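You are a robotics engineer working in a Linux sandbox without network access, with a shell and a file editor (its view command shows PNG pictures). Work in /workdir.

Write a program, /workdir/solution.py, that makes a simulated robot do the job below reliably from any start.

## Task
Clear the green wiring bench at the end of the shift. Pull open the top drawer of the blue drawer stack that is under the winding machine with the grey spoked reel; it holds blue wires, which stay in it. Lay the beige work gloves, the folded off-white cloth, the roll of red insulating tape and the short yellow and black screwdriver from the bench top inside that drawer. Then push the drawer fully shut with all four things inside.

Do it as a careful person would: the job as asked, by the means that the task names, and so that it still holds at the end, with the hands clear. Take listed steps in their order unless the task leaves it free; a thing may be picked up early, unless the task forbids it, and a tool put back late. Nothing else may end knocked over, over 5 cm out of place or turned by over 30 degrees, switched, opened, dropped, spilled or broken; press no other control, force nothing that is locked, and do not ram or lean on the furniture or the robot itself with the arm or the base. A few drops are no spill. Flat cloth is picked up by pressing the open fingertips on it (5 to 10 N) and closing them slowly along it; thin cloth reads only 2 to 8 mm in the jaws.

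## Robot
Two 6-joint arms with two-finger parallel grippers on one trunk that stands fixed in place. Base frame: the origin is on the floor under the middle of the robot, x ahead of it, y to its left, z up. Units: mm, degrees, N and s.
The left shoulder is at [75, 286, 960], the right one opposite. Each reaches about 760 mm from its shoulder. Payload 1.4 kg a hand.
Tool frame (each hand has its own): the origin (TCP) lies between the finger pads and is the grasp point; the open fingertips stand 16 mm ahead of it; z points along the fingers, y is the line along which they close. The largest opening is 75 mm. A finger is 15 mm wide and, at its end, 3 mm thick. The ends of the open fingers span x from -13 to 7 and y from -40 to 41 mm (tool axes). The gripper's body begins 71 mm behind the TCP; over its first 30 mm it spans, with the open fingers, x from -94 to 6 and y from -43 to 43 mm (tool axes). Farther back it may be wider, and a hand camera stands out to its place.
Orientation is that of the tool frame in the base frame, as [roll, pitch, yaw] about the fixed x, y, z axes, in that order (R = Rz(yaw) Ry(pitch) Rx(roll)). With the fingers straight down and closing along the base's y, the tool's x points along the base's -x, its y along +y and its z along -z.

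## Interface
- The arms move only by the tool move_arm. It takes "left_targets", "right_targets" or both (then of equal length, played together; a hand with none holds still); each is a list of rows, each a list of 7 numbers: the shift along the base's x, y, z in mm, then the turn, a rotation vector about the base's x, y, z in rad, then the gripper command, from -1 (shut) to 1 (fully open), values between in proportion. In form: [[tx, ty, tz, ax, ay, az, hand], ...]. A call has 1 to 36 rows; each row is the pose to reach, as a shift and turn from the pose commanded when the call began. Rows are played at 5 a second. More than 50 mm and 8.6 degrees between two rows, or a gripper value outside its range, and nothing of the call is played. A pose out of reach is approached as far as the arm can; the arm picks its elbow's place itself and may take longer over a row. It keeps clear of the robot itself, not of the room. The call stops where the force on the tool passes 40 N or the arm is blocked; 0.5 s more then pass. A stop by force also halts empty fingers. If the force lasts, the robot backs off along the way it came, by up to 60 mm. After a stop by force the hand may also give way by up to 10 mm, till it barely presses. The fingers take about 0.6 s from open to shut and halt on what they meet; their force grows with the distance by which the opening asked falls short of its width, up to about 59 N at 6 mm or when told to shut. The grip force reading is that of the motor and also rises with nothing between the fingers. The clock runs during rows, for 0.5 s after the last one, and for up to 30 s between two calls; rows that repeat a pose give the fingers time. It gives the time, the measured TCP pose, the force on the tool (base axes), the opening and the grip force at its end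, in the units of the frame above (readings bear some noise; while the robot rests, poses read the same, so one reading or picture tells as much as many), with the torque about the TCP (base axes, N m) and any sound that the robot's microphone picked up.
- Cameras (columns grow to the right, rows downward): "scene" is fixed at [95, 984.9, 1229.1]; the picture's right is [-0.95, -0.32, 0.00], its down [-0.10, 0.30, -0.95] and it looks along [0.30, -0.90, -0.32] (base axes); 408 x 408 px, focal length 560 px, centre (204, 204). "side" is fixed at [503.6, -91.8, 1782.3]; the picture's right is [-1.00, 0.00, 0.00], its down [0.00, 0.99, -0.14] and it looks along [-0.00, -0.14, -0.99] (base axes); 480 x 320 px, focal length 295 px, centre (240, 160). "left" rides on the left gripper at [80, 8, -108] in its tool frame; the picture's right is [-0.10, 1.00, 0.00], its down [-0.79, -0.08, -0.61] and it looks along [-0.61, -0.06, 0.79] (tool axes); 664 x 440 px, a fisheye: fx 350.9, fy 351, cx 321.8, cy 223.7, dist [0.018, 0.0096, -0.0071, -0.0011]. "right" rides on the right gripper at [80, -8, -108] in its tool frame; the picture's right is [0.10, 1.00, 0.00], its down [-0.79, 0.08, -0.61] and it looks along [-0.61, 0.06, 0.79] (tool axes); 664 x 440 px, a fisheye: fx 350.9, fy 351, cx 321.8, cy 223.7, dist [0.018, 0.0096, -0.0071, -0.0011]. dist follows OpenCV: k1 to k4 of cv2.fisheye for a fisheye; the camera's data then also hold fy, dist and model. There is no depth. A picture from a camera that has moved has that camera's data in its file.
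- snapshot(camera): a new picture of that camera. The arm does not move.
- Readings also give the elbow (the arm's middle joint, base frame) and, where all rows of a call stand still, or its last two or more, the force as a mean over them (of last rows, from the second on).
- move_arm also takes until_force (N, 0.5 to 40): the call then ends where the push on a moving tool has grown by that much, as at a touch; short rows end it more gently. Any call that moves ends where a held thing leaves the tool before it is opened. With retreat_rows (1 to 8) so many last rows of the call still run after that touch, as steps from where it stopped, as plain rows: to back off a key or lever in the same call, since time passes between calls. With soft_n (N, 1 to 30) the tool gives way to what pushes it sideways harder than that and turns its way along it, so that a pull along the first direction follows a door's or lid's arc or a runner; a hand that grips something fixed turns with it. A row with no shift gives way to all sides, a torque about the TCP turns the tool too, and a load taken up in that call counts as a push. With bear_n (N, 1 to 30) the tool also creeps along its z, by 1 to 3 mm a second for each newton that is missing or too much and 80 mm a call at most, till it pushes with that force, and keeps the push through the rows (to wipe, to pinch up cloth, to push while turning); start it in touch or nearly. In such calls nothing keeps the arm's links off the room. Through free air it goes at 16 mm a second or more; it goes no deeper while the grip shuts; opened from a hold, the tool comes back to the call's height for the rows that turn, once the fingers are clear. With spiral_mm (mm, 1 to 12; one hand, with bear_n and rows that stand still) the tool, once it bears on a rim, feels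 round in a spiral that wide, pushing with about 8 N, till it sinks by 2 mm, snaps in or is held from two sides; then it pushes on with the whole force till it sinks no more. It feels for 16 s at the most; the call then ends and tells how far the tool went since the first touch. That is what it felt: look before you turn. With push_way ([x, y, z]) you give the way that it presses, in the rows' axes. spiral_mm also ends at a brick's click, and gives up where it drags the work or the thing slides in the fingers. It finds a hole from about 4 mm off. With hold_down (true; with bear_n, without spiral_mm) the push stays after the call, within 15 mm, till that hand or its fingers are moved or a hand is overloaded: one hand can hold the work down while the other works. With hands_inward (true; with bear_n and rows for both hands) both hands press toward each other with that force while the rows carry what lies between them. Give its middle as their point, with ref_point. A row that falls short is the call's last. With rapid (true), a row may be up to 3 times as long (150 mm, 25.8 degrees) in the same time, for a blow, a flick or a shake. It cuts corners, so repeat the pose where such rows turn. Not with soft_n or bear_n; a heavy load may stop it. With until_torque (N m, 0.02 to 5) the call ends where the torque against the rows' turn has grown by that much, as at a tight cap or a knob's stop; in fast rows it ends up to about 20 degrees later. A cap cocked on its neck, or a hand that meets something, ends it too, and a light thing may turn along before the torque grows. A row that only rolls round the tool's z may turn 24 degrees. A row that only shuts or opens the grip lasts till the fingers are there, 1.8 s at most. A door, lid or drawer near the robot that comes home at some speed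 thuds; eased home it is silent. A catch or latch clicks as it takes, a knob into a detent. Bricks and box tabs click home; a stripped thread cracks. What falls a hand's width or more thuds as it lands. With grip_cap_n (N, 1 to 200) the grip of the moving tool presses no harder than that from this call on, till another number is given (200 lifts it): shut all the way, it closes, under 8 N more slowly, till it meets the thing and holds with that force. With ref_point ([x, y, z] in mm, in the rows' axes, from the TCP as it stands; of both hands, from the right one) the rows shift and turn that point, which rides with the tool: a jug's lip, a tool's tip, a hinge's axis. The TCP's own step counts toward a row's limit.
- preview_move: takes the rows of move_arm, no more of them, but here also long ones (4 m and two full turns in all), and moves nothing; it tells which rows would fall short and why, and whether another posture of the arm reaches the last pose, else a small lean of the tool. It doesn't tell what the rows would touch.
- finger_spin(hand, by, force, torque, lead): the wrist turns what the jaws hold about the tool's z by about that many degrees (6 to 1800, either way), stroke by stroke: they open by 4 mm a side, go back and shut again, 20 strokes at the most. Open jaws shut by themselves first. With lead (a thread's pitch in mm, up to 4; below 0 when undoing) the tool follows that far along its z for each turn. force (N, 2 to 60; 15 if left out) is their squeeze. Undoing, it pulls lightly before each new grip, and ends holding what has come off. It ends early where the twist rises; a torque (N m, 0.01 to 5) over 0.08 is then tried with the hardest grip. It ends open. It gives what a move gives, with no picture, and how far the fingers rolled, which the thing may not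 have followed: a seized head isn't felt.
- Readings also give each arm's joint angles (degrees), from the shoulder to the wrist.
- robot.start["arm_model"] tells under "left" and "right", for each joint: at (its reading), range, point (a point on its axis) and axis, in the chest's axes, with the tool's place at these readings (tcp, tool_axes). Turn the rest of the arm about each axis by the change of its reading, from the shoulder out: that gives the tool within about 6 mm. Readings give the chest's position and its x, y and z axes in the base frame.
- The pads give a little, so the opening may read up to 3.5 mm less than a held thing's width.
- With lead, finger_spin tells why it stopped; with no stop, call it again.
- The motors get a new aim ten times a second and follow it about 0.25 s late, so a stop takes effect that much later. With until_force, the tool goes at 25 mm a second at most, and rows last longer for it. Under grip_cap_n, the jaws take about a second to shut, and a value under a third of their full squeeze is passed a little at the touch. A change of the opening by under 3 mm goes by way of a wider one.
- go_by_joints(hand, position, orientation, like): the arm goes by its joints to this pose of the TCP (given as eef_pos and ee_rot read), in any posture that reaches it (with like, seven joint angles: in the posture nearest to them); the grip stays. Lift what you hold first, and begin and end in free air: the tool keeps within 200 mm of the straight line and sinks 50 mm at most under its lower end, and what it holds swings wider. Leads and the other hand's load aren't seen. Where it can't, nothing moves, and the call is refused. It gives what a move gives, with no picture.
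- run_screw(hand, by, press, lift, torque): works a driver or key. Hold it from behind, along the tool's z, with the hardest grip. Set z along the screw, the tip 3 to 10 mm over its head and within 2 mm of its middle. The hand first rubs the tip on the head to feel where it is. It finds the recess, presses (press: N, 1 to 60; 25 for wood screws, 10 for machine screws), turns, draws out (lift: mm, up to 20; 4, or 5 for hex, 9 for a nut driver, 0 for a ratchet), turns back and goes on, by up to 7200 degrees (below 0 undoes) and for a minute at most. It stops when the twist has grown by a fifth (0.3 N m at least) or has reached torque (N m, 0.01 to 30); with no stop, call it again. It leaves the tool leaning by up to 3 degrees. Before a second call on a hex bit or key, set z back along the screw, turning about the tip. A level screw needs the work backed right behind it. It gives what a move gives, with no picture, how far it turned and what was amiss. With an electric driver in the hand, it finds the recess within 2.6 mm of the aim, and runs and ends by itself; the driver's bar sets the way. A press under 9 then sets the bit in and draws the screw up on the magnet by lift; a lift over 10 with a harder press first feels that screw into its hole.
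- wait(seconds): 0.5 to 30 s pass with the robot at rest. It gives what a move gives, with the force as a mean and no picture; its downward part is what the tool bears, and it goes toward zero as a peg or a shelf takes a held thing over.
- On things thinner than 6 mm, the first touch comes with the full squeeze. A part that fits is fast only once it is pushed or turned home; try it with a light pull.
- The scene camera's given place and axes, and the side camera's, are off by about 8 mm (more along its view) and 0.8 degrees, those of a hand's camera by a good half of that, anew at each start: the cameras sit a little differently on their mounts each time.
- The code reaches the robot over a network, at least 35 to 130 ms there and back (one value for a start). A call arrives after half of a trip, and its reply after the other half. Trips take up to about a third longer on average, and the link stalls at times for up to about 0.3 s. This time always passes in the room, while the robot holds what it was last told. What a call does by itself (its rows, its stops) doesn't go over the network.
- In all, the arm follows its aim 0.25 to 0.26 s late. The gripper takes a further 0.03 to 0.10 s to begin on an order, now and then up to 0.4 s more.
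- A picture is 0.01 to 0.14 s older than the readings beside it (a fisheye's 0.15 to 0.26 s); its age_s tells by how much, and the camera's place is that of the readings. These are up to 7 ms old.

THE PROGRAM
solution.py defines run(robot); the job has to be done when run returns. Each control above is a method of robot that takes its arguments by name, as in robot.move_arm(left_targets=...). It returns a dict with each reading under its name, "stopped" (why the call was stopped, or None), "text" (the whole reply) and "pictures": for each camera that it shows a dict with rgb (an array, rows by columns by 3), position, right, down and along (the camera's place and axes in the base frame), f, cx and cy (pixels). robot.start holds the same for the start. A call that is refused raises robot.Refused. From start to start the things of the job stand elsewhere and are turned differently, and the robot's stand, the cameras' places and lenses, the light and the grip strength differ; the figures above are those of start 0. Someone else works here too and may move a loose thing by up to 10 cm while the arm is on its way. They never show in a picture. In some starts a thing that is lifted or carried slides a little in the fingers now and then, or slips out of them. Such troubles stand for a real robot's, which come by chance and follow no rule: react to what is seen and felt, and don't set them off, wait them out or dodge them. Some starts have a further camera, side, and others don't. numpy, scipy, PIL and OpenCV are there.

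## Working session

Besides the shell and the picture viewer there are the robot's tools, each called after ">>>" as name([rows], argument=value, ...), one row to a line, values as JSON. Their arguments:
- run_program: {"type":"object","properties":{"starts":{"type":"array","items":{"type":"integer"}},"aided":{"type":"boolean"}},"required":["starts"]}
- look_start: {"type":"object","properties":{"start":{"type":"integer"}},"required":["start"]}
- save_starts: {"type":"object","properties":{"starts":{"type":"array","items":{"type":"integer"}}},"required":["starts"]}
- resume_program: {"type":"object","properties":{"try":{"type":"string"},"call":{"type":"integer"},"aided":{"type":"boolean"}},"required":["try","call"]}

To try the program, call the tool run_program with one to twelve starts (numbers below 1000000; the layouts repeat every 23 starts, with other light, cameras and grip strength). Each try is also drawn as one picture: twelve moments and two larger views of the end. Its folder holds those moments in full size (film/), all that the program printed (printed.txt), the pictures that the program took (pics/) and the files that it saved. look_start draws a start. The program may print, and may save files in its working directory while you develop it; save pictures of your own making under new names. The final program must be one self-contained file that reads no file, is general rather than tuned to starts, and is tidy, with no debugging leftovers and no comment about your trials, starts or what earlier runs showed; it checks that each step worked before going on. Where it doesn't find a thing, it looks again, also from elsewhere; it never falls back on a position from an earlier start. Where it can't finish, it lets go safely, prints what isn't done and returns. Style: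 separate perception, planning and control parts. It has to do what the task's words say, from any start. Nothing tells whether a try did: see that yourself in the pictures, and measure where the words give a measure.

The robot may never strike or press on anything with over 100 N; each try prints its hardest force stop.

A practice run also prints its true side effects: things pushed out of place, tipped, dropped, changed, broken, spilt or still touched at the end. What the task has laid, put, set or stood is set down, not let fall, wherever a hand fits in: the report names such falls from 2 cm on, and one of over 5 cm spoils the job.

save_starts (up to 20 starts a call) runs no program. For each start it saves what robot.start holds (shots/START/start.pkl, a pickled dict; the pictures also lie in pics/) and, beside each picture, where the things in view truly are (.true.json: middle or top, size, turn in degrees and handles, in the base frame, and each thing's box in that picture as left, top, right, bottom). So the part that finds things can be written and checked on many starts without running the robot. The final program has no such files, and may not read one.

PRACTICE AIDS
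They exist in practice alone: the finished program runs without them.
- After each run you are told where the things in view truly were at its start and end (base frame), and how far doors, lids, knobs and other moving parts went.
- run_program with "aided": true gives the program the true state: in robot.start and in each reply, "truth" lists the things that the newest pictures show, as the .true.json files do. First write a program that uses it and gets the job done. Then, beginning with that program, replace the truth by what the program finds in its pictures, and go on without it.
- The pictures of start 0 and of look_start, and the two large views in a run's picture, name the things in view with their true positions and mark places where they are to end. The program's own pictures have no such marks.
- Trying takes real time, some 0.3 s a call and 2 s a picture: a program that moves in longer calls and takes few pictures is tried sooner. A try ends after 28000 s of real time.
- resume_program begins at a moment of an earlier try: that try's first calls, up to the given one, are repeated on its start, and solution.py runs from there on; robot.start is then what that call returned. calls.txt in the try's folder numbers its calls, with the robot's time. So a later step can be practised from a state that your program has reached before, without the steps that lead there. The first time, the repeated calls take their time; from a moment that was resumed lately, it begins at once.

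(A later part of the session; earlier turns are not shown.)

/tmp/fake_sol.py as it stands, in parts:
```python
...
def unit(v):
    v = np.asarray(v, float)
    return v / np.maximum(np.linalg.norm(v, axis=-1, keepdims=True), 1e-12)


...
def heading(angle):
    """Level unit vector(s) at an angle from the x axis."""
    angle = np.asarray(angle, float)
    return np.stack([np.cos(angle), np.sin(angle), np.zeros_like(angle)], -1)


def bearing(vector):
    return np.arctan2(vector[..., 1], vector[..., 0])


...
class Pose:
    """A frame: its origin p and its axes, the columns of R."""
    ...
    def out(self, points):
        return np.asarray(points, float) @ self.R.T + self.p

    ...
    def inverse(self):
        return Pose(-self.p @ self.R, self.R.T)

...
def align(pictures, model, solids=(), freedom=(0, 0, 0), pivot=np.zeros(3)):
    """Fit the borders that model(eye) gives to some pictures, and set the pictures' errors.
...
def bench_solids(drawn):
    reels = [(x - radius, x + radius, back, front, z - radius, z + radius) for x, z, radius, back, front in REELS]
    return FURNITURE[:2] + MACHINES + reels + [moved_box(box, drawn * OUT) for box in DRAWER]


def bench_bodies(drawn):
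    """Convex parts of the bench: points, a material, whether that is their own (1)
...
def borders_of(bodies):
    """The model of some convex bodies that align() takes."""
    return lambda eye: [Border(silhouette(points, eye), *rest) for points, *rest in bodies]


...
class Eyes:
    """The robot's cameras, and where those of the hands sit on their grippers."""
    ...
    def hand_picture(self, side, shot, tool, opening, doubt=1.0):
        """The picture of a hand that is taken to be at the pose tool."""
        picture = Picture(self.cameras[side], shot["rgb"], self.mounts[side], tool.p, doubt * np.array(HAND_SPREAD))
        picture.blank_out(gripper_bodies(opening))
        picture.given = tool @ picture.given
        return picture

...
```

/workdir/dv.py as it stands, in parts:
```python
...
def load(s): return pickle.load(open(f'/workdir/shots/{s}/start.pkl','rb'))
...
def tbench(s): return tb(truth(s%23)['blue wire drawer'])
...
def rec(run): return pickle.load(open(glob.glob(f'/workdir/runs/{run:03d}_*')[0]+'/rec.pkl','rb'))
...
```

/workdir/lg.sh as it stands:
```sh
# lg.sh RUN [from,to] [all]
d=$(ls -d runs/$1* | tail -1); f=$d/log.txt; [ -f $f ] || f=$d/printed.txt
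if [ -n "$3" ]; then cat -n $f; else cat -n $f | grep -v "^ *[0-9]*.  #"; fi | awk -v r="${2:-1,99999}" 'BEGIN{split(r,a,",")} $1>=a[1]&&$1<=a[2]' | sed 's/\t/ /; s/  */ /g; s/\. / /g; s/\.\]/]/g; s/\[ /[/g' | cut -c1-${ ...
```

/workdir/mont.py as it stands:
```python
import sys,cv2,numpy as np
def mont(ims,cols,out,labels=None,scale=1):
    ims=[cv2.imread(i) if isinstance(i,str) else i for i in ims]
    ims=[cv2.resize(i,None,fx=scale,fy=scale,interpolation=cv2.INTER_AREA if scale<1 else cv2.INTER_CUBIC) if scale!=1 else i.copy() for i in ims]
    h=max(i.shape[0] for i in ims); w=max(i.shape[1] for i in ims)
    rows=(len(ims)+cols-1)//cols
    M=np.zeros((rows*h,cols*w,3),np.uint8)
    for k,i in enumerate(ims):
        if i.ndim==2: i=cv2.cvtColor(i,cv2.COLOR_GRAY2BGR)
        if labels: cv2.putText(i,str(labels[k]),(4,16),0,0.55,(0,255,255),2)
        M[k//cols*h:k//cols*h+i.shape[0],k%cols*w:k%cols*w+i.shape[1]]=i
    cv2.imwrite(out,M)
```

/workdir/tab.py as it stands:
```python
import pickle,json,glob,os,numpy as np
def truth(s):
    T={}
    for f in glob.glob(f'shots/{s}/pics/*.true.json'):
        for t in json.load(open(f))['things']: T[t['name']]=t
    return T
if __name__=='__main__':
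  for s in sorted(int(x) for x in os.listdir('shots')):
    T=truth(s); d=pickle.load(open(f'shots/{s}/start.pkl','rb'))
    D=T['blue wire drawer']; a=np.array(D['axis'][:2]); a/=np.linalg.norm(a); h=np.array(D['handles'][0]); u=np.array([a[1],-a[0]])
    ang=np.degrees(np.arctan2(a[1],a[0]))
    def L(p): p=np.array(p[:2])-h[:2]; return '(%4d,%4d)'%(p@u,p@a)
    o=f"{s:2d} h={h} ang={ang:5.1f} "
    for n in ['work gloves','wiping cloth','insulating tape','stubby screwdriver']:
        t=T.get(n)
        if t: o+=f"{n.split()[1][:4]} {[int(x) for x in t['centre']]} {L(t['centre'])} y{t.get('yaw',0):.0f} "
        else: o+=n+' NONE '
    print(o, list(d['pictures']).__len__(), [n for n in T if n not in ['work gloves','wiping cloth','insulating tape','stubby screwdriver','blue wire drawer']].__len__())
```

View /workdir/runs/012_start4/film.png

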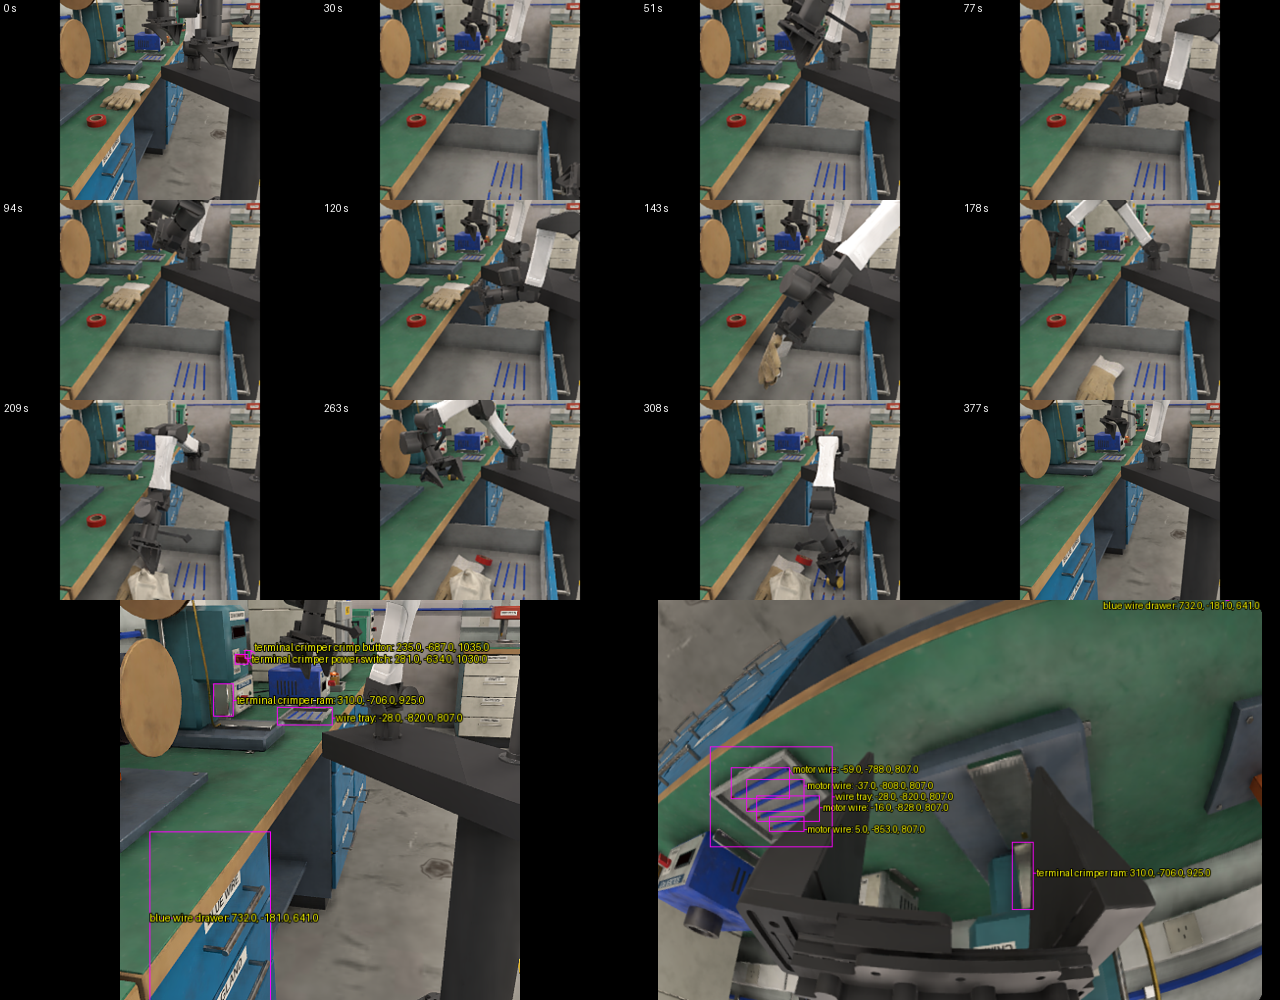

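```bash
cd /workdir; sh lg.sh 012_start4 51,117 all 125 | grep -v "plan_\|sight\|still"
```

```text
 51 #33 76s l n14 d=[-131 -75.3 -248.3] p=[-248.2 35.2 827.3] F=[-0 -1.1 2 ] o=74.7 g=0 
 52 #34 77s l n2 d=[0 0 0] p=[-248.4 35.8 826.2] F=[-0.1 -0.9 1.3] o=61.8 g=0 
 53 look 10 #35 l at [-248 35 806] fits [230 0] d [3.5 -4.6 -0.2] [0.5 -0.5 -19.8] sum [3.5 -4.6 -0.2] [0.5 -0.5 -19.8] drawn
 55 #36 79s l n2 d=[0.6 4.9 15.1] p=[-246.8 41.2 838.2] F=[1.2 -1.1 2.3] o=61.8 g=0 
 56 #37 79s l n1 d=[-1.1 -0.6 3.1] p=[-247.6 41.4 838.8] F=[0.1 -1.3 0 ] o=61.8 g=0 
 57 #38 81s l n4 d=[0 -27.5 -5.3] p=[-249.6 16.3 840 ] F=[0.5 4.1 3.1] o=61.8 g=0 
 58 #39 82s l n1 d=[0 -6.9 -1.3] p=[-250.7 9.4 838.6] F=[-0.3 4.1 3.1] o=61.8 g=0 
 59 #40 82s l n1 d=[0 -6.9 -1.3] p=[-249.7 1.9 837.6] F=[0.4 5.2 3.7] o=61.8 g=0 
 60 #41 83s l n1 d=[0 -6.9 -1.3] p=[-249 -5.1 835.4] F=[1 8.7 5.4] o=61.5 g=0 
 61 #42 84s l n1 d=[0 -6.9 -1.3] p=[-248.8 -5.4 834.9] F=[3.9 22.5 11 ] o=61.2 g=0 
 62 press [3.8 3.8 3.2 3 9.5] 6.6 [-248.3 -5.9 815.1]
 63 #43 85s l n1 d=[1 3 -2.1] p=[-249 -5.4 835.2] F=[2.4 15.3 7.2] o=61.2 g=0 
 64 #44 86s l n1 d=[1.2 2.9 -2.4] p=[-249.5 -5.1 835.3] F=[1.9 9 4.6] o=61.5 g=0 
 65 ! #45 87s l n5 d=[0 0 0] p=[-250.2 -1.6 837.1] F=[1.6 10.3 4.5] o=32.7 g=0 stopped in row 1 (left hand): the force on the
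 66 the left arm was stopped: stopped in row 1 (left hand): the force on the tool passed its limit at 40 N (the readings are 
 67 #46 88s l n3 d=[0 0 0] p=[-250 -1.6 835.8] F=[0.4 3.5 1.7] o=46.8 g=0 
 68 #47 89s l n5 d=[0.8 44.3 6.5] p=[-247.5 41.9 831.1] F=[-0.4 -3.6 -3.4] o=46.8 g=0 
 69 == gloves #47 89.4
 71 #48 94s l n14 d=[122.2 76.2 237.4] p=[-128.3 116.1 1069.4] F=[-0 -1.3 -0.2] o=46.8 g=0 
 72 #49 95s l n2 d=[0 0 0] p=[-128.3 116.3 1071.1] F=[0.9 -2.6 -0.4] o=74.7 g=0 
 73 look 11 #50 l at [-131 118 1068] fits [247 35] d [0.9 -1.2 -1.7] [-3.2 1.3 -3.3] sum [0.9 -1.2 -1.7] [-3.2 1.3 -3.3] draw
 76 #51 100s l n14 d=[-117.9 -76.1 -249.5] p=[-244.3 37.7 833.7] F=[-0.3 -1.6 1.8] o=74.7 g=0 
 77 #52 101s l n2 d=[0 0 0] p=[-244.5 38 832.8] F=[0.3 -0.7 2.3] o=61.8 g=0 
 78 look 12 #53 l at [-244 37 813] fits [209 0] d [3.4 -4.5 -0.2] [0.9 -0.8 -19.7] sum [3.4 -4.5 -0.2] [0.9 -0.8 -19.7] drawn
 80 #54 103s l n2 d=[-2.5 2.9 8.4] p=[-246.5 40.9 841.4] F=[0.2 -1.5 -0.4] o=61.8 g=0 
 81 #55 104s l n4 d=[0 -27.5 -5.3] p=[-248.3 16.6 838.7] F=[0.6 2.4 3.5] o=61.8 g=0 
 82 #56 105s l n1 d=[0 -6.9 -1.3] p=[-248.6 10 836.9] F=[-0.2 3.5 2.2] o=61.8 g=0 
 83 #57 106s l n1 d=[0 -6.9 -1.3] p=[-248.2 3.6 835.6] F=[-0.5 3.1 2.9] o=61.8 g=0 
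 84 #58 106s l n1 d=[0 -6.9 -1.3] p=[-247.7 -3.3 834.6] F=[0.9 3.8 2.8] o=61.8 g=0 
 85 #59 107s l n1 d=[0 -6.9 -1.3] p=[-247.6 -5.4 833.5] F=[3.3 20.6 10.6] o=61.5 g=0 
 86 ! #60 108s l n1 d=[0 -6.9 -1.3] p=[-248.9 -4.4 835 ] F=[0.9 1 -0.5] o=61.8 g=0 stopped in row 1 (left hand): the force on
 87 the left arm was stopped: stopped in row 1 (left hand): the force on the tool passed its limit at 40 N (the readings are 
 88 #61 110s l n3 d=[0 0 0] p=[-248.4 -4.5 835.1] F=[0.3 2.7 1.3] o=74.7 g=0 
 89 #62 111s l n5 d=[1 44.2 7.8] p=[-246.4 38.7 831.5] F=[-0.2 -6.1 -6.7] o=74.7 g=0 
 90 == gloves #62 111.3
 92 #63 116s l n14 d=[121.1 78.2 237 ] p=[-125.6 115.2 1066.5] F=[-0.3 1.1 -2.6] o=74.7 g=0 
 93 look 13 #64 l at [-130 116 1064] fits [242 37] d [1 -1.3 -1.7] [-4.2 1.3 -2.3] sum [1 -1.3 -1.7] [-4.2 1.3 -2.3] drawn 37
 96 #65 120s l n14 d=[-122.5 -75 -244.9] p=[-246.9 38.9 838.6] F=[0.1 -0.9 1.9] o=74.7 g=0 
 97 #66 121s l n2 d=[0 0 0] p=[-247.4 39.4 837.8] F=[0.4 -0.8 2.2] o=61.8 g=0 
 98 look 14 #67 l at [-246 38 818] fits [205 0] d [3.4 -4.5 -0.3] [1.1 -0.9 -19.4] sum [3.4 -4.5 -0.3] [1.1 -0.9 -19.4] drawn
 100 #68 123s l n1 d=[-1.9 1.7 3.2] p=[-248.8 41.1 841.6] F=[0.6 -1.2 1.7] o=61.8 g=0 
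 101 #69 124s l n4 d=[0 -27.5 -5.3] p=[-251 16.6 836.6] F=[0.7 3 2.2] o=61.8 g=0 
 102 #70 125s l n1 d=[0 -6.9 -1.3] p=[-251.3 9.6 834.8] F=[-0.3 3 2.8] o=61.8 g=0 
 103 #71 126s l n1 d=[0 -6.9 -1.3] p=[-251.2 2.1 833.9] F=[-0.5 5 3.7] o=61.8 g=0 
 104 #72 126s l n1 d=[0 -6.9 -1.3] p=[-251.1 -4.1 833.3] F=[0.5 6.4 3.6] o=61.8 g=0 
 105 #73 127s l n1 d=[0 -6.9 -1.3] p=[-250.6 -5.6 832.7] F=[2.4 18.2 8.9] o=61.5 g=0 
 106 press [3.1 2.9 2.4 3.2 8.5] 6.1 [-249.5 -6.6 813.3]
 107 #74 128s l n1 d=[1.3 3 -0.3] p=[-250.4 -5.6 833 ] F=[2 9.5 4.4] o=61.5 g=0 
 108 #75 129s l n1 d=[1.1 2.9 -0.6] p=[-250.5 -5.3 833.3] F=[0.2 2.8 1.1] o=61.5 g=0 
 109 #76 131s l n5 d=[0 0 0] p=[-250.9 -2.2 834.6] F=[1.7 9.1 3.4] o=28.8 g=58 
 110 grip gloves 28.8
 111 #77 135s l n17 d=[0 -6.4 162 ] p=[-246.5 -7.5 953 ] F=[0.5 0.4 -4.4] o=26.1 g=58 
 112 #78 142s l n36 d=[304.7 88.6 -146.8] p=[55.4 80.6 838.5] F=[1 1.3 1.2] o=26.1 g=58 
 113 #79 144s l n4 d=[0 -3.6 -58.2] p=[55.2 79.5 777.9] F=[0.1 -1.3 0 ] o=26.1 g=58 
 114 #80 146s l n8 d=[0 -25 -25] p=[55.8 55.5 751.7] F=[-0.6 1.4 -0.9] o=26.1 g=58 
 115 #81 150s l n14 d=[-0 30 -92] p=[56.8 79.3 667.9] F=[-2.5 3.3 3.2] o=66.3 g=1 
 116 #82 151s l n6 d=[0 26.4 7.7] p=[54.5 106.9 663.5] F=[1.2 -3.8 -1.8] o=66.3 g=0 
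 117 #83 154s l n8 d=[0.2 32.1 148.3] p=[56.1 136.2 816.6] F=[2.8 -5.3 -2 ] o=66.3 g=0 
```

```bash
cd /workdir; sh lg.sh 012_start18 1,9999 "" 130 | sed 's/ d \[.*sum/ sum/; s/np.float64//' | grep -v "plan_\|^ *[0-9]* --" | awk '{ if ($2=="look") printf "%s L%s%s %s%s%s f%s%s | ", $1,$3,$5,$7,","$8,","$9,$11,","$12; else print }' | cut -c1-200
```

```text
 1 base [-189.8 530.6 0 ] -90.2 [-190 531 0]
8 L0l [2,49,735] f[495,188] | 11 L1l [1,48,726] f[499,179] |  15 grip handle 11.5
20 L2l [0,313,733] f[53,179] | 24 L3l [-3,160,890] f[182,172] |  25 in drawer [('wires', (1152.0))] [-136 144 104 180]
28 L4l [20,30,960] f[527,0] |  29 sight gloves (-262 -80 0) e(-5 -7 0) cloth (-430 -300 -2) e(-10 -1 -2) tape (-5 -94 0) e(3 1 0) 
32 L5l [21,26,966] f[484,0] |  33 sight gloves (-261 -79 -1) e(-4 -6 -1) cloth (-430 -299 -3) e(-10 -0 -3) tape (-5 -94 0) e(3 1 0) 
36 L6r [-626,101,1069] f[333,21] |  37 sight gloves (-234 -45 -93) e(23 28 -93) cloth (-421 -297 -1) e(-1 2 -1) screwdriver (-530 -80 89) e(-1 -2 -1) 
 38 == gloves #25 64.5
 39 the gloves are out of reach
 40 == cloth #25 64.5
45 L7r [-409,-152,917] f[168,0] |  46 sight cloth (-417 -298 -4) e(3 1 -4) 
50 L8r [-414,-246,851] f[100,0] |  51 sight cloth (-417 -299 -1) e(3 -0 -1) 
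 63 press [21.9 23 25.3 23.7 21.7 23.7 30.1] 8.4 [-416.7 -246.8 811.7]
69 L9r [-560,78,1075] f[313,32] |  70 sight gloves (-238 -45 -92) e(19 28 -92) cloth (-453 -115 52) e(1 -3 3) 
73 L10r [-466,-20,978] f[294,64] |  74 sight cloth (-450 -116 51) e(4 -4 2) 
78 L11r [-432,-60,847] f[221,5] |  79 sight cloth (-328 -98 10) e(126 14 -39) 
 80 the cloth has moved
 81 == cloth #54 110.8
84 L12r [-384,-38,958] f[305,0] |  85 sight cloth (-448 -116 50) e(6 -4 1) 
 86 the cloth has moved
 87 == cloth #56 114.3
90 L13r [-455,-21,978] f[281,62] |  91 sight cloth (-447 -118 52) e(7 -6 3) 
95 L14r [-431,-61,846] f[218,6] |  96 sight cloth (-325 -99 12) e(129 13 -37) 
 97 the cloth has moved
 98 == cloth #62 122.4
101 L15r [-389,-26,954] f[314,0] |  102 sight cloth (-448 -115 49) e(6 -3 -0) 
 103 the cloth has moved
 104 == cloth #64 126.1
107 L16r [-442,-32,981] f[263,25] |  108 sight cloth (-436 -128 48) e(18 -16 -1) 
112 L17r [-406,-81,849] f[189,0] |  113 sight cloth (-437 -127 140) e(17 -15 -89) 
 114 the cloth has moved
 115 == cloth #70 134.5
118 L18r [-446,-31,959] f[275,15] |  119 sight cloth (-435 -128 49) e(19 -16 -0) 
122 L19r [-407,-81,856] f[207,0] |  123 sight cloth (-441 -131 39) e(13 -19 -11) 
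 127 press [11.2 17.4] 6.2 [-403 -91.1 844.7]
 128 the fingers did not get down at the cloth
 129 == cloth #78 147.7
132 L20r [-432,-32,934] f[326,0] |  133 sight cloth (-441 -121 140) e(13 -9 -89) 
 134 the cloth has moved
 135 == cloth #80 149.4
138 L21r [-448,-25,978] f[268,57] |  139 sight cloth (-447 -118 51) e(7 -6 2) 
143 L22r [-430,-60,845] f[213,7] |  144 sight cloth (-325 -99 11) e(129 13 -38) 
 145 the cloth has moved
 146 == tape #86 158.0
150 L23l [14,-26,962] f[405,0] |  151 sight tape (-10 -95 0) e(-2 -0 0) 
155 L24l [-8,-89,851] f[327,0] |  156 sight tape (-13 -96 0) e(-5 -1 0) 
 166 press [5.8 8.5 9.3 9.4 13.7 20.3] 10.9 [-10.6 -91.2 816.6]
 169 grip tape 59.6
173 L25l [24,60,888] f[309,7] |  187 press [5.2 4.8 5.3 5.1 6 12.6 19.6] 14.5 [29.3 50.6 630.1]
192 L26l [34,63,870] f[341,12] |  193 in drawer [('tape', (0.0))] None
196 L27l [1,153,889] f[200,129] |  197 in drawer [('tape', (2480.0))] [0 74 8 88]
 198 laid tape [-1 61 29 91] true [37 46 618] tilt 6 [604.0, 631.0]
 199 == screwdriver #127 220.2
204 L28r [-525,-19,965] f[478,0] |  205 sight NOT screwdriver
209 L29r [-385,120,1059] f[396,0] |  210 sight cloth (-450 -114 50) e(4 -2 1) 
212 L30r [-107,12,1031] f[223,28] |  213 sight gloves (-201 -43 -98) e(56 30 -98) 
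215 L31r [-349,-19,946] f[231,0] |  216 sight gloves (-264 -78 -12) e(-7 -5 -12) cloth (-448 -114 49) e(6 -2 0) screwdriver (-526 -79 83) e(3 -1 -7) 
 217 the screwdriver is not where it was
 218 == screwdriver #138 251.7
222 L32r [-537,-10,952] f[426,0] |  223 sight NOT screwdriver
227 L33r [-379,123,1066] f[374,0] |  228 sight cloth (-450 -114 50) e(4 -2 1) 
230 L34r [-110,15,1030] f[223,28] |  231 sight gloves (-201 -43 -98) e(56 30 -98) 
233 L35r [-347,-22,949] f[228,0] |  234 sight cloth (-449 -114 50) e(5 -2 1) screwdriver (-523 -79 86) e(6 -1 -4) 
 235 the screwdriver is not where it was
 236 == screwdriver #148 278.8
240 L36r [-541,-19,954] f[490,0] |  241 sight NOT screwdriver
245 L37r [-379,123,1068] f[377,0] |  246 sight cloth (-450 -114 50) e(4 -2 1) 
248 L38r [-106,14,1033] f[239,28] |  249 sight gloves (-198 -29 -94) e(59 44 -94) 
251 L39r [-351,-20,943] f[226,0] |  252 sight gloves (-266 -77 -13) e(-9 -4 -13) cloth (-448 -114 50) e(6 -2 1) screwdriver (-524 -79 84) e(5 -1 -6) 
 253 the screwdriver is not where it was
 254 == screwdriver #158 305.1
258 L40r [-538,-21,953] f[488,0] |  259 sight NOT screwdriver
263 L41r [-377,122,1068] f[368,0] |  264 sight cloth (-449 -114 50) e(5 -2 1) 
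266 L42r [-109,14,1027] f[224,28] |  267 sight gloves (-201 -43 -98) e(56 30 -98) 
269 L43r [-348,-18,948] f[219,0] |  270 sight gloves (-264 -78 -13) e(-7 -5 -13) cloth (-448 -114 50) e(6 -2 1) screwdriver (-526 -79 83) e(3 -1 -7) 
 271 the screwdriver is not where it was
 272 == screwdriver #168 331.6
276 L44r [-537,-9,949] f[491,0] |  277 sight NOT screwdriver
281 L45r [-380,123,1067] f[389,0] |  282 sight cloth (-449 -114 50) e(5 -2 1) 
284 L46r [-106,15,1030] f[230,28] |  285 sight gloves (-208 -41 -88) e(49 32 -88) 
287 L47r [-352,-20,943] f[218,0] |  288 sight gloves (-261 -79 -5) e(-4 -6 -5) cloth (-447 -115 50) e(7 -3 0) 
290 L48r [-230,129,1065] f[360,0] |  291 sight gloves (-260 -72 3) e(-3 1 3) cloth (-451 -114 49) e(3 -2 -0) 
294 L49r [-495,-82,1087] f[165,0] |  295 sight cloth (-452 -115 52) e(2 -3 3) 
298 L50l [197,68,1019] f[202,31] |  299 sight 
302 L51r [-685,113,1007] f[341,0] |  303 sight screwdriver (-523 -80 95) e(6 -2 5) 
 304 the screwdriver is not where it was
 305 == screwdriver #189 390.8
309 L52r [-542,-4,958] f[375,0] |  310 sight NOT screwdriver
314 L53r [-375,119,1060] f[375,0] |  315 sight cloth (-450 -114 50) e(4 -2 1) 
317 L54r [-109,15,1030] f[214,27] |  318 sight gloves (-201 -43 -98) e(56 30 -98) 
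320 L55r [-348,-17,947] f[224,0] |  321 sight gloves (-266 -77 -13) e(-9 -4 -13) cloth (-449 -114 50) e(5 -2 0) screwdriver (-526 -79 82) e(3 -1 -8) 
 322 the screwdriver is not where it was
 323 == screwdriver #199 417.0
327 L56r [-538,-19,952] f[487,0] |  328 sight NOT screwdriver
332 L57r [-381,120,1067] f[362,0] |  333 sight cloth (-450 -114 51) e(4 -2 2) 
335 L58r [-107,15,1032] f[235,27] |  336 sight gloves (-201 -43 -98) e(56 30 -98) 
338 L59r [-352,-17,944] f[218,0] |  339 sight gloves (-263 -78 -6) e(-6 -5 -6) cloth (-448 -115 49) e(6 -3 0) screwdriver (-526 -79 82) e(3 -1 -8) 
 340 the screwdriver is not where it was
 341 == screwdriver #209 444.5
345 L60r [-532,-11,951] f[443,0] |  346 sight NOT screwdriver
350 L61r [-379,119,1069] f[384,0] |  351 sight cloth (-449 -114 51) e(5 -2 2) 
353 L62r [-108,13,1030] f[228,27] |  354 sight gloves (-201 -43 -99) e(56 30 -99) 
356 L63r [-352,-17,945] f[220,0] |  357 sight gloves (-264 -76 -12) e(-7 -3 -12) cloth (-448 -114 50) e(6 -2 1) 
359 L64r [-227,129,1063] f[353,0] |  360 sight gloves (-261 -71 2) e(-4 2 2) cloth (-452 -113 52) e(2 -1 3) 
363 L65r [-497,-82,1091] f[149,0] |  364 sight cloth (-450 -115 50) e(4 -3 1) 
367 L66l [194,75,1018] f[201,41] |  368 sight 
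371 L67r [-688,111,1011] f[357,0] |  372 sight 
375 L68l [32,153,1049] f[476,0] |  376 sight gloves (-260 -80 -1) e(-3 -7 -1) cloth (-448 -112 47) e(6 0 -2) 
379 L69r [-528,125,1077] f[293,4] |  380 sight cloth (-449 -114 49) e(5 -2 0) 
382 L70r [-527,49,984] f[395,40] |  383 sight gloves (-255 -76 -1) e(2 -3 -1) cloth (-451 -116 53) e(3 -4 4) 
385 L71r [-499,-133,923] f[112,0] |  386 sight cloth (-452 -117 52) e(2 -5 3) 
389 L72l [319,159,986] f[268,106] |  390 sight 
393 L73r [-712,-9,920] f[327,0] |  394 sight screwdriver (-527 -80 95) e(2 -2 5) 
 395 the screwdriver is not where it was
 396 == gloves #246 549.2
400 L74l [-42,36,1065] f[242,39] |  401 sight gloves (-269 -72 -1) e(-12 1 -1) 
405 L75l [-266,41,829] f[236,0] |  406 still True [15 17 15 18 18 23 29 32 40 38 38 42 40 40 34 31 23 15 16 13 12 9 -4]
 413 press [2.9 2 2.3 2.1 8.7] 6.5 [-249.8 -5.6 811.3]
 417 grip gloves 26.6
425 L76l [40,91,806] f[229,35] |  426 in drawer [('gloves', (11120.0))] [0 164 -44 64]
 427 laid gloves [-96 169 -62 88] true [48 -1 633] tilt 8 [596.0, 669.0]
 428 == cloth #269 603.1
432 L77r [-465,-24,971] f[341,58] |  433 sight cloth (-450 -115 52) e(3 -4 2) 
436 L78r [-431,-60,852] f[277,11] |  437 sight cloth (-455 -114 50) e(-2 -3 -0) 
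 444 press [5.6 8.5 12.2] 6.6 [-434.9 -58.8 832.6]
 445 the fingers did not get down at the cloth
 447 == cloth #282 624.0
450 L79r [-456,-29,972] f[343,39] |  451 sight cloth (-449 -116 52) e(4 -5 2) 
454 L80r [-422,-68,853] f[303,6] |  455 sight cloth (-447 -114 52) e(6 -3 2) 
 465 press [10.5 11.6 11.5 12.5 14.1 20.9] 8.4 [-418.4 -70.8 820.3]
 468 grip cloth 4.8
472 L81r [-54,51,901] f[387,0] | 478 L82r [-66,56,807] f[296,0] |  479 in drawer [('cloth', (9744.0))] [-104 48 -44 40]
 480 laid cloth [-119 21 -20 120] true [-61 35 649] top 691.0 open 0.19
 481 == screwdriver #307 665.3
485 L83r [-529,-27,967] f[385,0] |  486 sight screwdriver (-530 -79 89) e(-1 -1 -1) 
490 L84r [-531,-75,853] f[461,0] |  491 sight screwdriver (-529 -78 88) e(0 -0 -2) 
 498 press [8.7 13 17.7] 9.0 [-527.7 -75.1 835.2]
 499 the fingers did not get down at the screwdriver
 501 == screwdriver #321 684.1
505 L85r [-524,-22,951] f[517,0] |  506 sight screwdriver (-529 -79 89) e(0 -1 -1) 
510 L86r [-530,-74,854] f[466,0] |  511 sight screwdriver (-529 -79 88) e(0 -1 -2) 
 522 press [10.6 11.8 13.1 16.3 16.3 19.8 26.3] 10.0 [-529.4 -75.4 815.7]
 525 grip screwdriver 35.1
529 L87r [-102,61,888] f[438,1] |  542 press [1.7 2.3 3.6 2.6 4.7 7.5 12.7] 10.1 [-101.7 53.1 629.4]
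547 L88r [-107,56,866] f[419,1] |  548 in drawer [('screwdriver', (0.0))] None
552 L89r [-135,140,847] f[131,83] |  553 in drawer [('screwdriver', (608.0))] [-144 -92 4 76]
 554 laid screwdriver [-140 -78 30 123] true [-131 62 619] tilt 78 [593.0, 646.0]
560 L90r [-13,264,760] f[88,50] | 563 L91r [-28,284,717] f[28,74] |  568 grip handle 11.8
 585 press [9.6 11.2 12 11 12.9 16.5 20.5] 9.5 [-0.9 -11.5 694 ]
 587 ! #391 779s r n3 d=[0 0 0] p=[4.2 -5.8 694.6] F=[0 0.5 -0.2] o=56.2 g=0 right hand out of reach, approached as far as the arm
589 L92r [-24,11,708] f[190,136] |  590 there is no free way for the right arm
 594 The bench is cleared and the drawer is shut.
 595 clock 803.2 calls 396
```

```bash
cd /workdir; cat >> dv.py <<'EOF'
import types
class Run:
    """recorded looks of a try"""
    def __init__(s,name):
        s.dir=sorted(glob.glob(f'/workdir/runs/{name}*'))[-1]; s.R=pickle.load(open(s.dir+'/rec.pkl','rb')); s.n=int(s.dir.split('start')[-1])
        f=s.dir+'/start.pkl'; s.d=pickle.load(open(f,'rb')) if os.path.exists(f) else load(s.n)
        s.eyes=Eyes(types.SimpleNamespace(start=s.d)); s.B=tbench(s.n).inverse()
    def pic(s,i,realign=False):
        r=s.R[i]; p=s.eyes.hand_picture(r['cam'],r['pic'],Pose(*r['tool']),r['opening'],r['doubt']); p.rgb=r['pic']['rgb']; p.drawn=r['drawn']; p.r=r
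        if realign: p.move,p.fits=align([p],borders_of(bench_bodies(r['drawn'])),bench_solids(r['drawn']),(0,5*(r['drawn']>0),0))
        else: p.error=r['error']
        return p
    def true(s,i,n):
        for t in s.R[i]['truth']:
            if n in t['name']:
                c=s.B.out(t['centre']); B=s.B
                if n=='screwdriver': ax=unit((c-B.out(t['handles'][0]))*[1,1,0]); return np.r_[(c-22*ax)[:2],bearing(ax)],c[2]
                if n=='cloth': o=B.out(t['corners']); return np.r_[c[:2],bearing(o[1]-o[0])],c[2]
                return np.r_[c[:2],bearing(B.R@heading(np.radians(t['yaw']))) if n=='gloves' else 0],c[2]
        return None,None
    def im(s,i,g=0.8): return np.clip((s.R[i]['pic']['rgb'][...,::-1]/255)**g*255,0,255).astype(np.uint8)
def vw(items,cols=3,scale=0.7,out='v/a.png'):
    runs={}; ims=[]; lab=[]
    for name,ids in items:
        R=pickle.load(open(sorted(glob.glob(f'/workdir/runs/{name}*'))[-1]+'/rec.pkl','rb'))
        for i in ids: ims.append(np.ascontiguousarray(R[i]['pic']['rgb'][...,::-1])); lab.append(f"{name.split('t')[-1]}:{i}")
    mont(ims,cols,out,lab,scale)
EOF
python -c "
from dv import *
vw([('012_start4',[3,5,15,24]),('012_start18',[6,30,11,28,36,76,89,83])],3,0.7)"
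```

```text
(no output)
```

View /workdir/v/a.png

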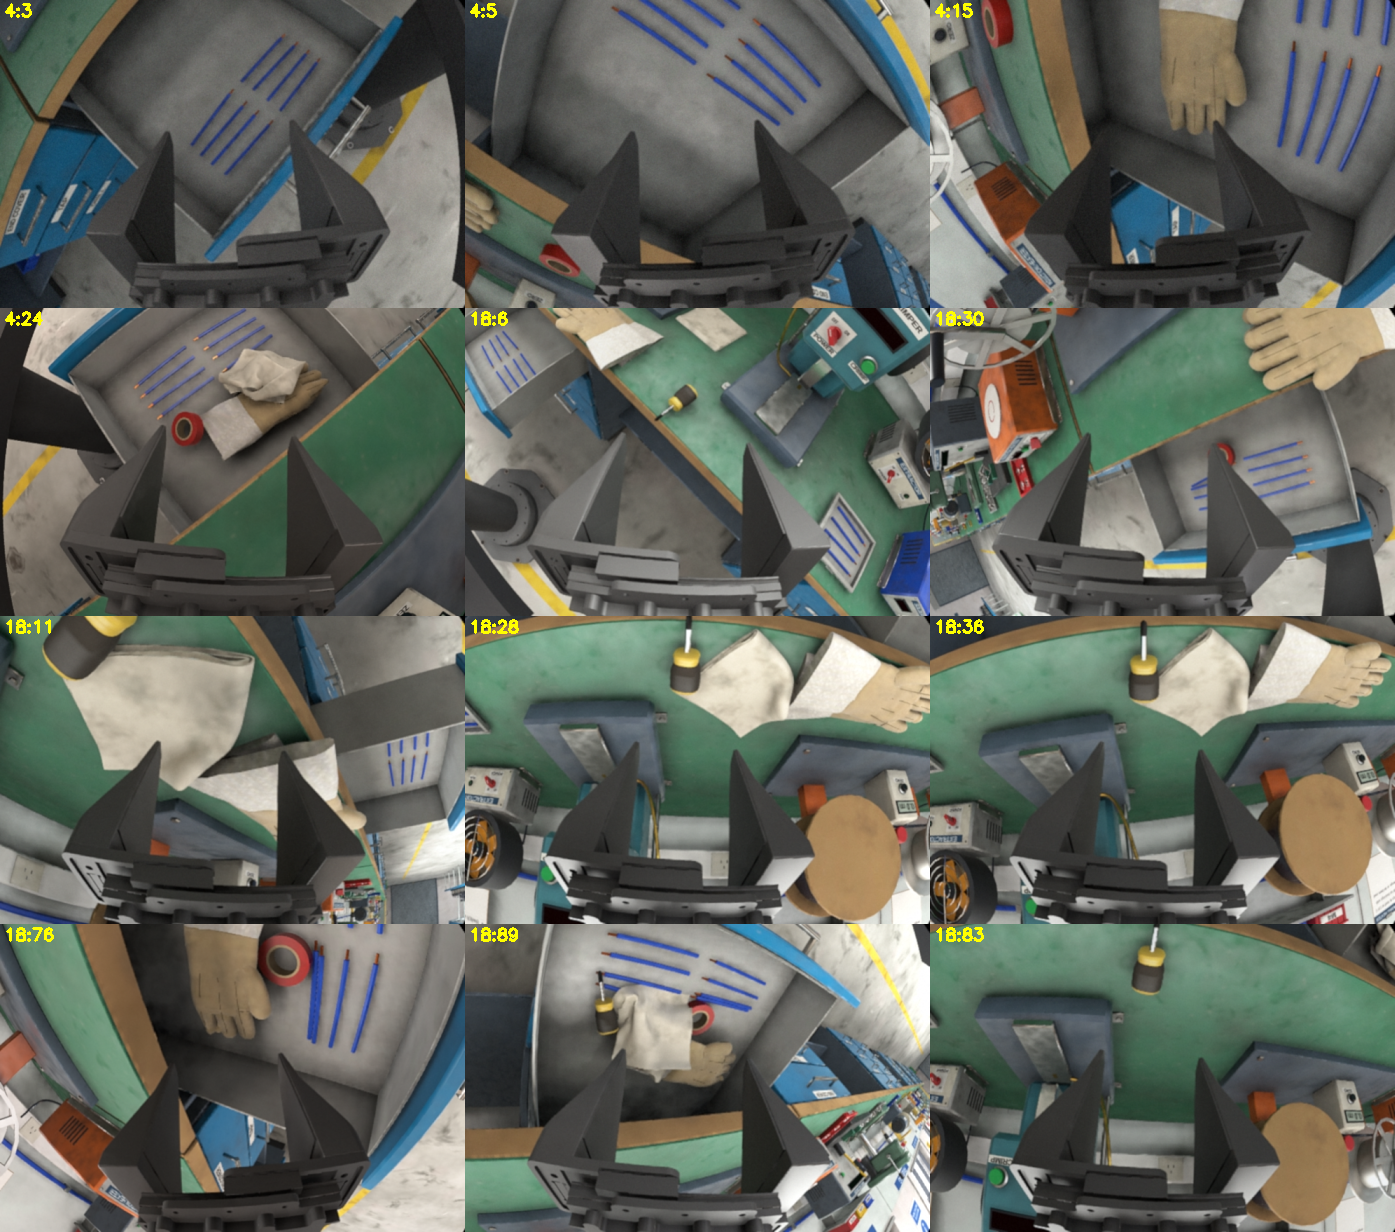

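```bash
cd /workdir; for r in 52,68 124,128 438,444 456,466 492,498 512,524 157,168; do sh lg.sh 012_start18 $r all 110 | grep "#" | sed 's/ o=.*//; s/^ *[0-9]* #[0-9]* [0-9]*s //; s/F=\[[^ ]* [^ ]* /Fz /; s/p=\[[^ ]* [^ ]* /z /; s/\]//g' | tr '\n' '|'; echo; echo; done; sh lg.sh 012_start4 184,198 all 110 | grep "#" | sed 's/ o=.*//; s/^ *[0-9]* #[0-9]* [0-9]*s //; s/F=\[[^ ]* [^ ]* /Fz /; s/p=\[[^ ]* [^ ]* /z /; s/\]//g' | tr '\n' '|'; grep -m3 "mean" runs/012_start4/calls.txt | cut -c1-200; head -5 runs/012_start4/calls.txt | cut -c1-200
```

```text
r n1 d=[-2.5 5 1.1 z 837.6 Fz -3.8|r n1 d=[-1.2 -1.7 10.8 z 852.5 Fz -1.6|r n1 d=[0.6 0.1 -4.1 z 853.2 Fz -0.3|r n3 d=[0 0 -21 z 850.4 Fz 1.1|r n1 d=[0 0 -7 z 842.3 Fz 1.9|r n1 d=[0 0 -7 z 836.4 Fz 2.9|r n1 d=[0 0 -7 z 831.7 Fz 0.7|r n1 d=[0 0 -7 z 823.1 Fz -0.5|r n1 d=[0 0 -7 z 814.1 Fz 2.5|r n1 d=[0 0 -7 z 809.1 Fz 1.9|r n1 d=[0 0 -7 z 808.5 Fz 2.9|r n23 d=[0 180 0 z 804.7 Fz -1.9|r n4 d=[0 0 60 z 840.4 Fz -3.4| 66 -- search_bench cloth #45|r n12 d=[-132.7 137.9 224.1 z 1067.1 Fz -2.3|r n2 d=[0 0 0 z 1069.9 Fz -1.2|

r n3 d=[2.9 -8 -0.4 z 853  Fz -1.7|r n3 d=[0 0 -21 z 842.8 Fz 5 |r n1 d=[0 0 -7 z 842  Fz 7 |

r n1 d=[-3.6 1.8 3.8 z 849.9 Fz 0.1|r n1 d=[-0.6 0.6 3.6 z 847.8 Fz -1.5|r n1 d=[0.3 -1.5 5.7 z 852  Fz -2.2|r n3 d=[0 0 -21 z 838.1 Fz 0 |r n1 d=[0 0 -7 z 834  Fz 0.2|r n1 d=[0 0 -7 z 830.7 Fz 0.8|

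r n1 d=[2.4 2.7 2.1 z 853.2 Fz 0.3|r n1 d=[0.9 2.3 -0  z 846  Fz -0.3|r n1 d=[0.5 -1.6 7.2 z 847.8 Fz -1.6|r n3 d=[0 0 -21 z 842.7 Fz 1 |r n1 d=[0 0 -7 z 836.8 Fz 1.6|r n1 d=[0 0 -7 z 829.7 Fz 0.9|r n1 d=[0 0 -7 z 823.7 Fz 0.7|r n1 d=[0 0 -7 z 818.3 Fz 3 |r n1 d=[0 0 -7 z 818.1 Fz 6.8|r n2 d=[0 0 -6 z 817.9 Fz 9.2|

r n1 d=[2.4 3.7 -0.4 z 842.7 Fz -1.1|r n1 d=[0.1 0.5 6.8 z 844.6 Fz 0.5|r n1 d=[-0.5 -1.9 4.9 z 849.7 Fz 0.1|r n3 d=[0 0 -21 z 837.2 Fz -0.2|r n1 d=[0 0 -7 z 834.5 Fz 0.5|r n1 d=[0 0 -7 z 832.2 Fz 2 |

r n1 d=[1.3 2.3 -1.4 z 842.9 Fz 0.4|r n1 d=[-0.7 -1.9 6.9 z 841.6 Fz -0.7|r n1 d=[0 -1.8 8.2 z 846.3 Fz -1 |r n3 d=[0 0 -21 z 839.4 Fz 0.7|r n1 d=[0 0 -7 z 833.6 Fz 1.2|r n1 d=[0 0 -7 z 827.9 Fz 0.8|r n1 d=[0 0 -7 z 824.1 Fz 1.7|r n1 d=[0 0 -7 z 817.1 Fz 1.3|r n1 d=[0 0 -7 z 813.6 Fz 4 |r n1 d=[0 0 -7 z 813.1 Fz 6.4|r n1 d=[0 0 12 z 814  Fz 0.8|r n5 d=[0 0 0 z 814.1 Fz 1.2|

l n1 d=[-2 -0.6 1.6 z 847.8 Fz -0.1|l n1 d=[0.6 -0.9 2.1 z 848.6 Fz 0.1|l n1 d=[1 1.3 1.3 z 844.2 Fz -1.8|l n3 d=[0 0 -21 z 834.7 Fz 2.8|l n1 d=[0 0 -7 z 830.4 Fz 2.1|l n1 d=[0 0 -7 z 824.2 Fz 1 |l n1 d=[0 0 -7 z 817.3 Fz 1.8|l n1 d=[0 0 -7 z 814.6 Fz 4.6|l n1 d=[0 0 -7 z 814.2 Fz 7 |l n1 d=[0 0 12.9 z 815  Fz 1.2|l n5 d=[0 0 0 z 815  Fz 1.2|

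r n1 d=[-3.6 -0.8 -6.3 z 873.8 Fz -0.7|r n14 d=[0 0 -185 z 699  Fz 2.3|r n1 d=[0 0 -7 z 692.3 Fz 1.3|r n1 d=[0 0 -7 z 684.2 Fz 1.7|r n1 d=[0 0 -7 z 676.7 Fz 1.6|r n1 d=[0 0 -7 z 669.6 Fz 1.9|r n1 d=[0 0 -7 z 662.3 Fz 1.9|r n1 d=[0 0 -7 z 656.5 Fz 4.2|r n1 d=[0 0 -7 z 653  Fz 4.5|r n1 d=[0 0 -7 z 650.8 Fz 6.2|r n1 d=[0 0 6.6 z 651.3 Fz 1.5|r n3 d=[0 0 0 z 651.6 Fz 2.1|r n6 d=[0 0 40 z 680.5 Fz -3.2|r n10 d=[0 0 194.3 z 873  Fz -1.5|1 9.0 s move_arm
2 12.4 s move_arm
3 13.6 s move_arm
4 13.9 s snapshot
5 16.0 s move_arm
```

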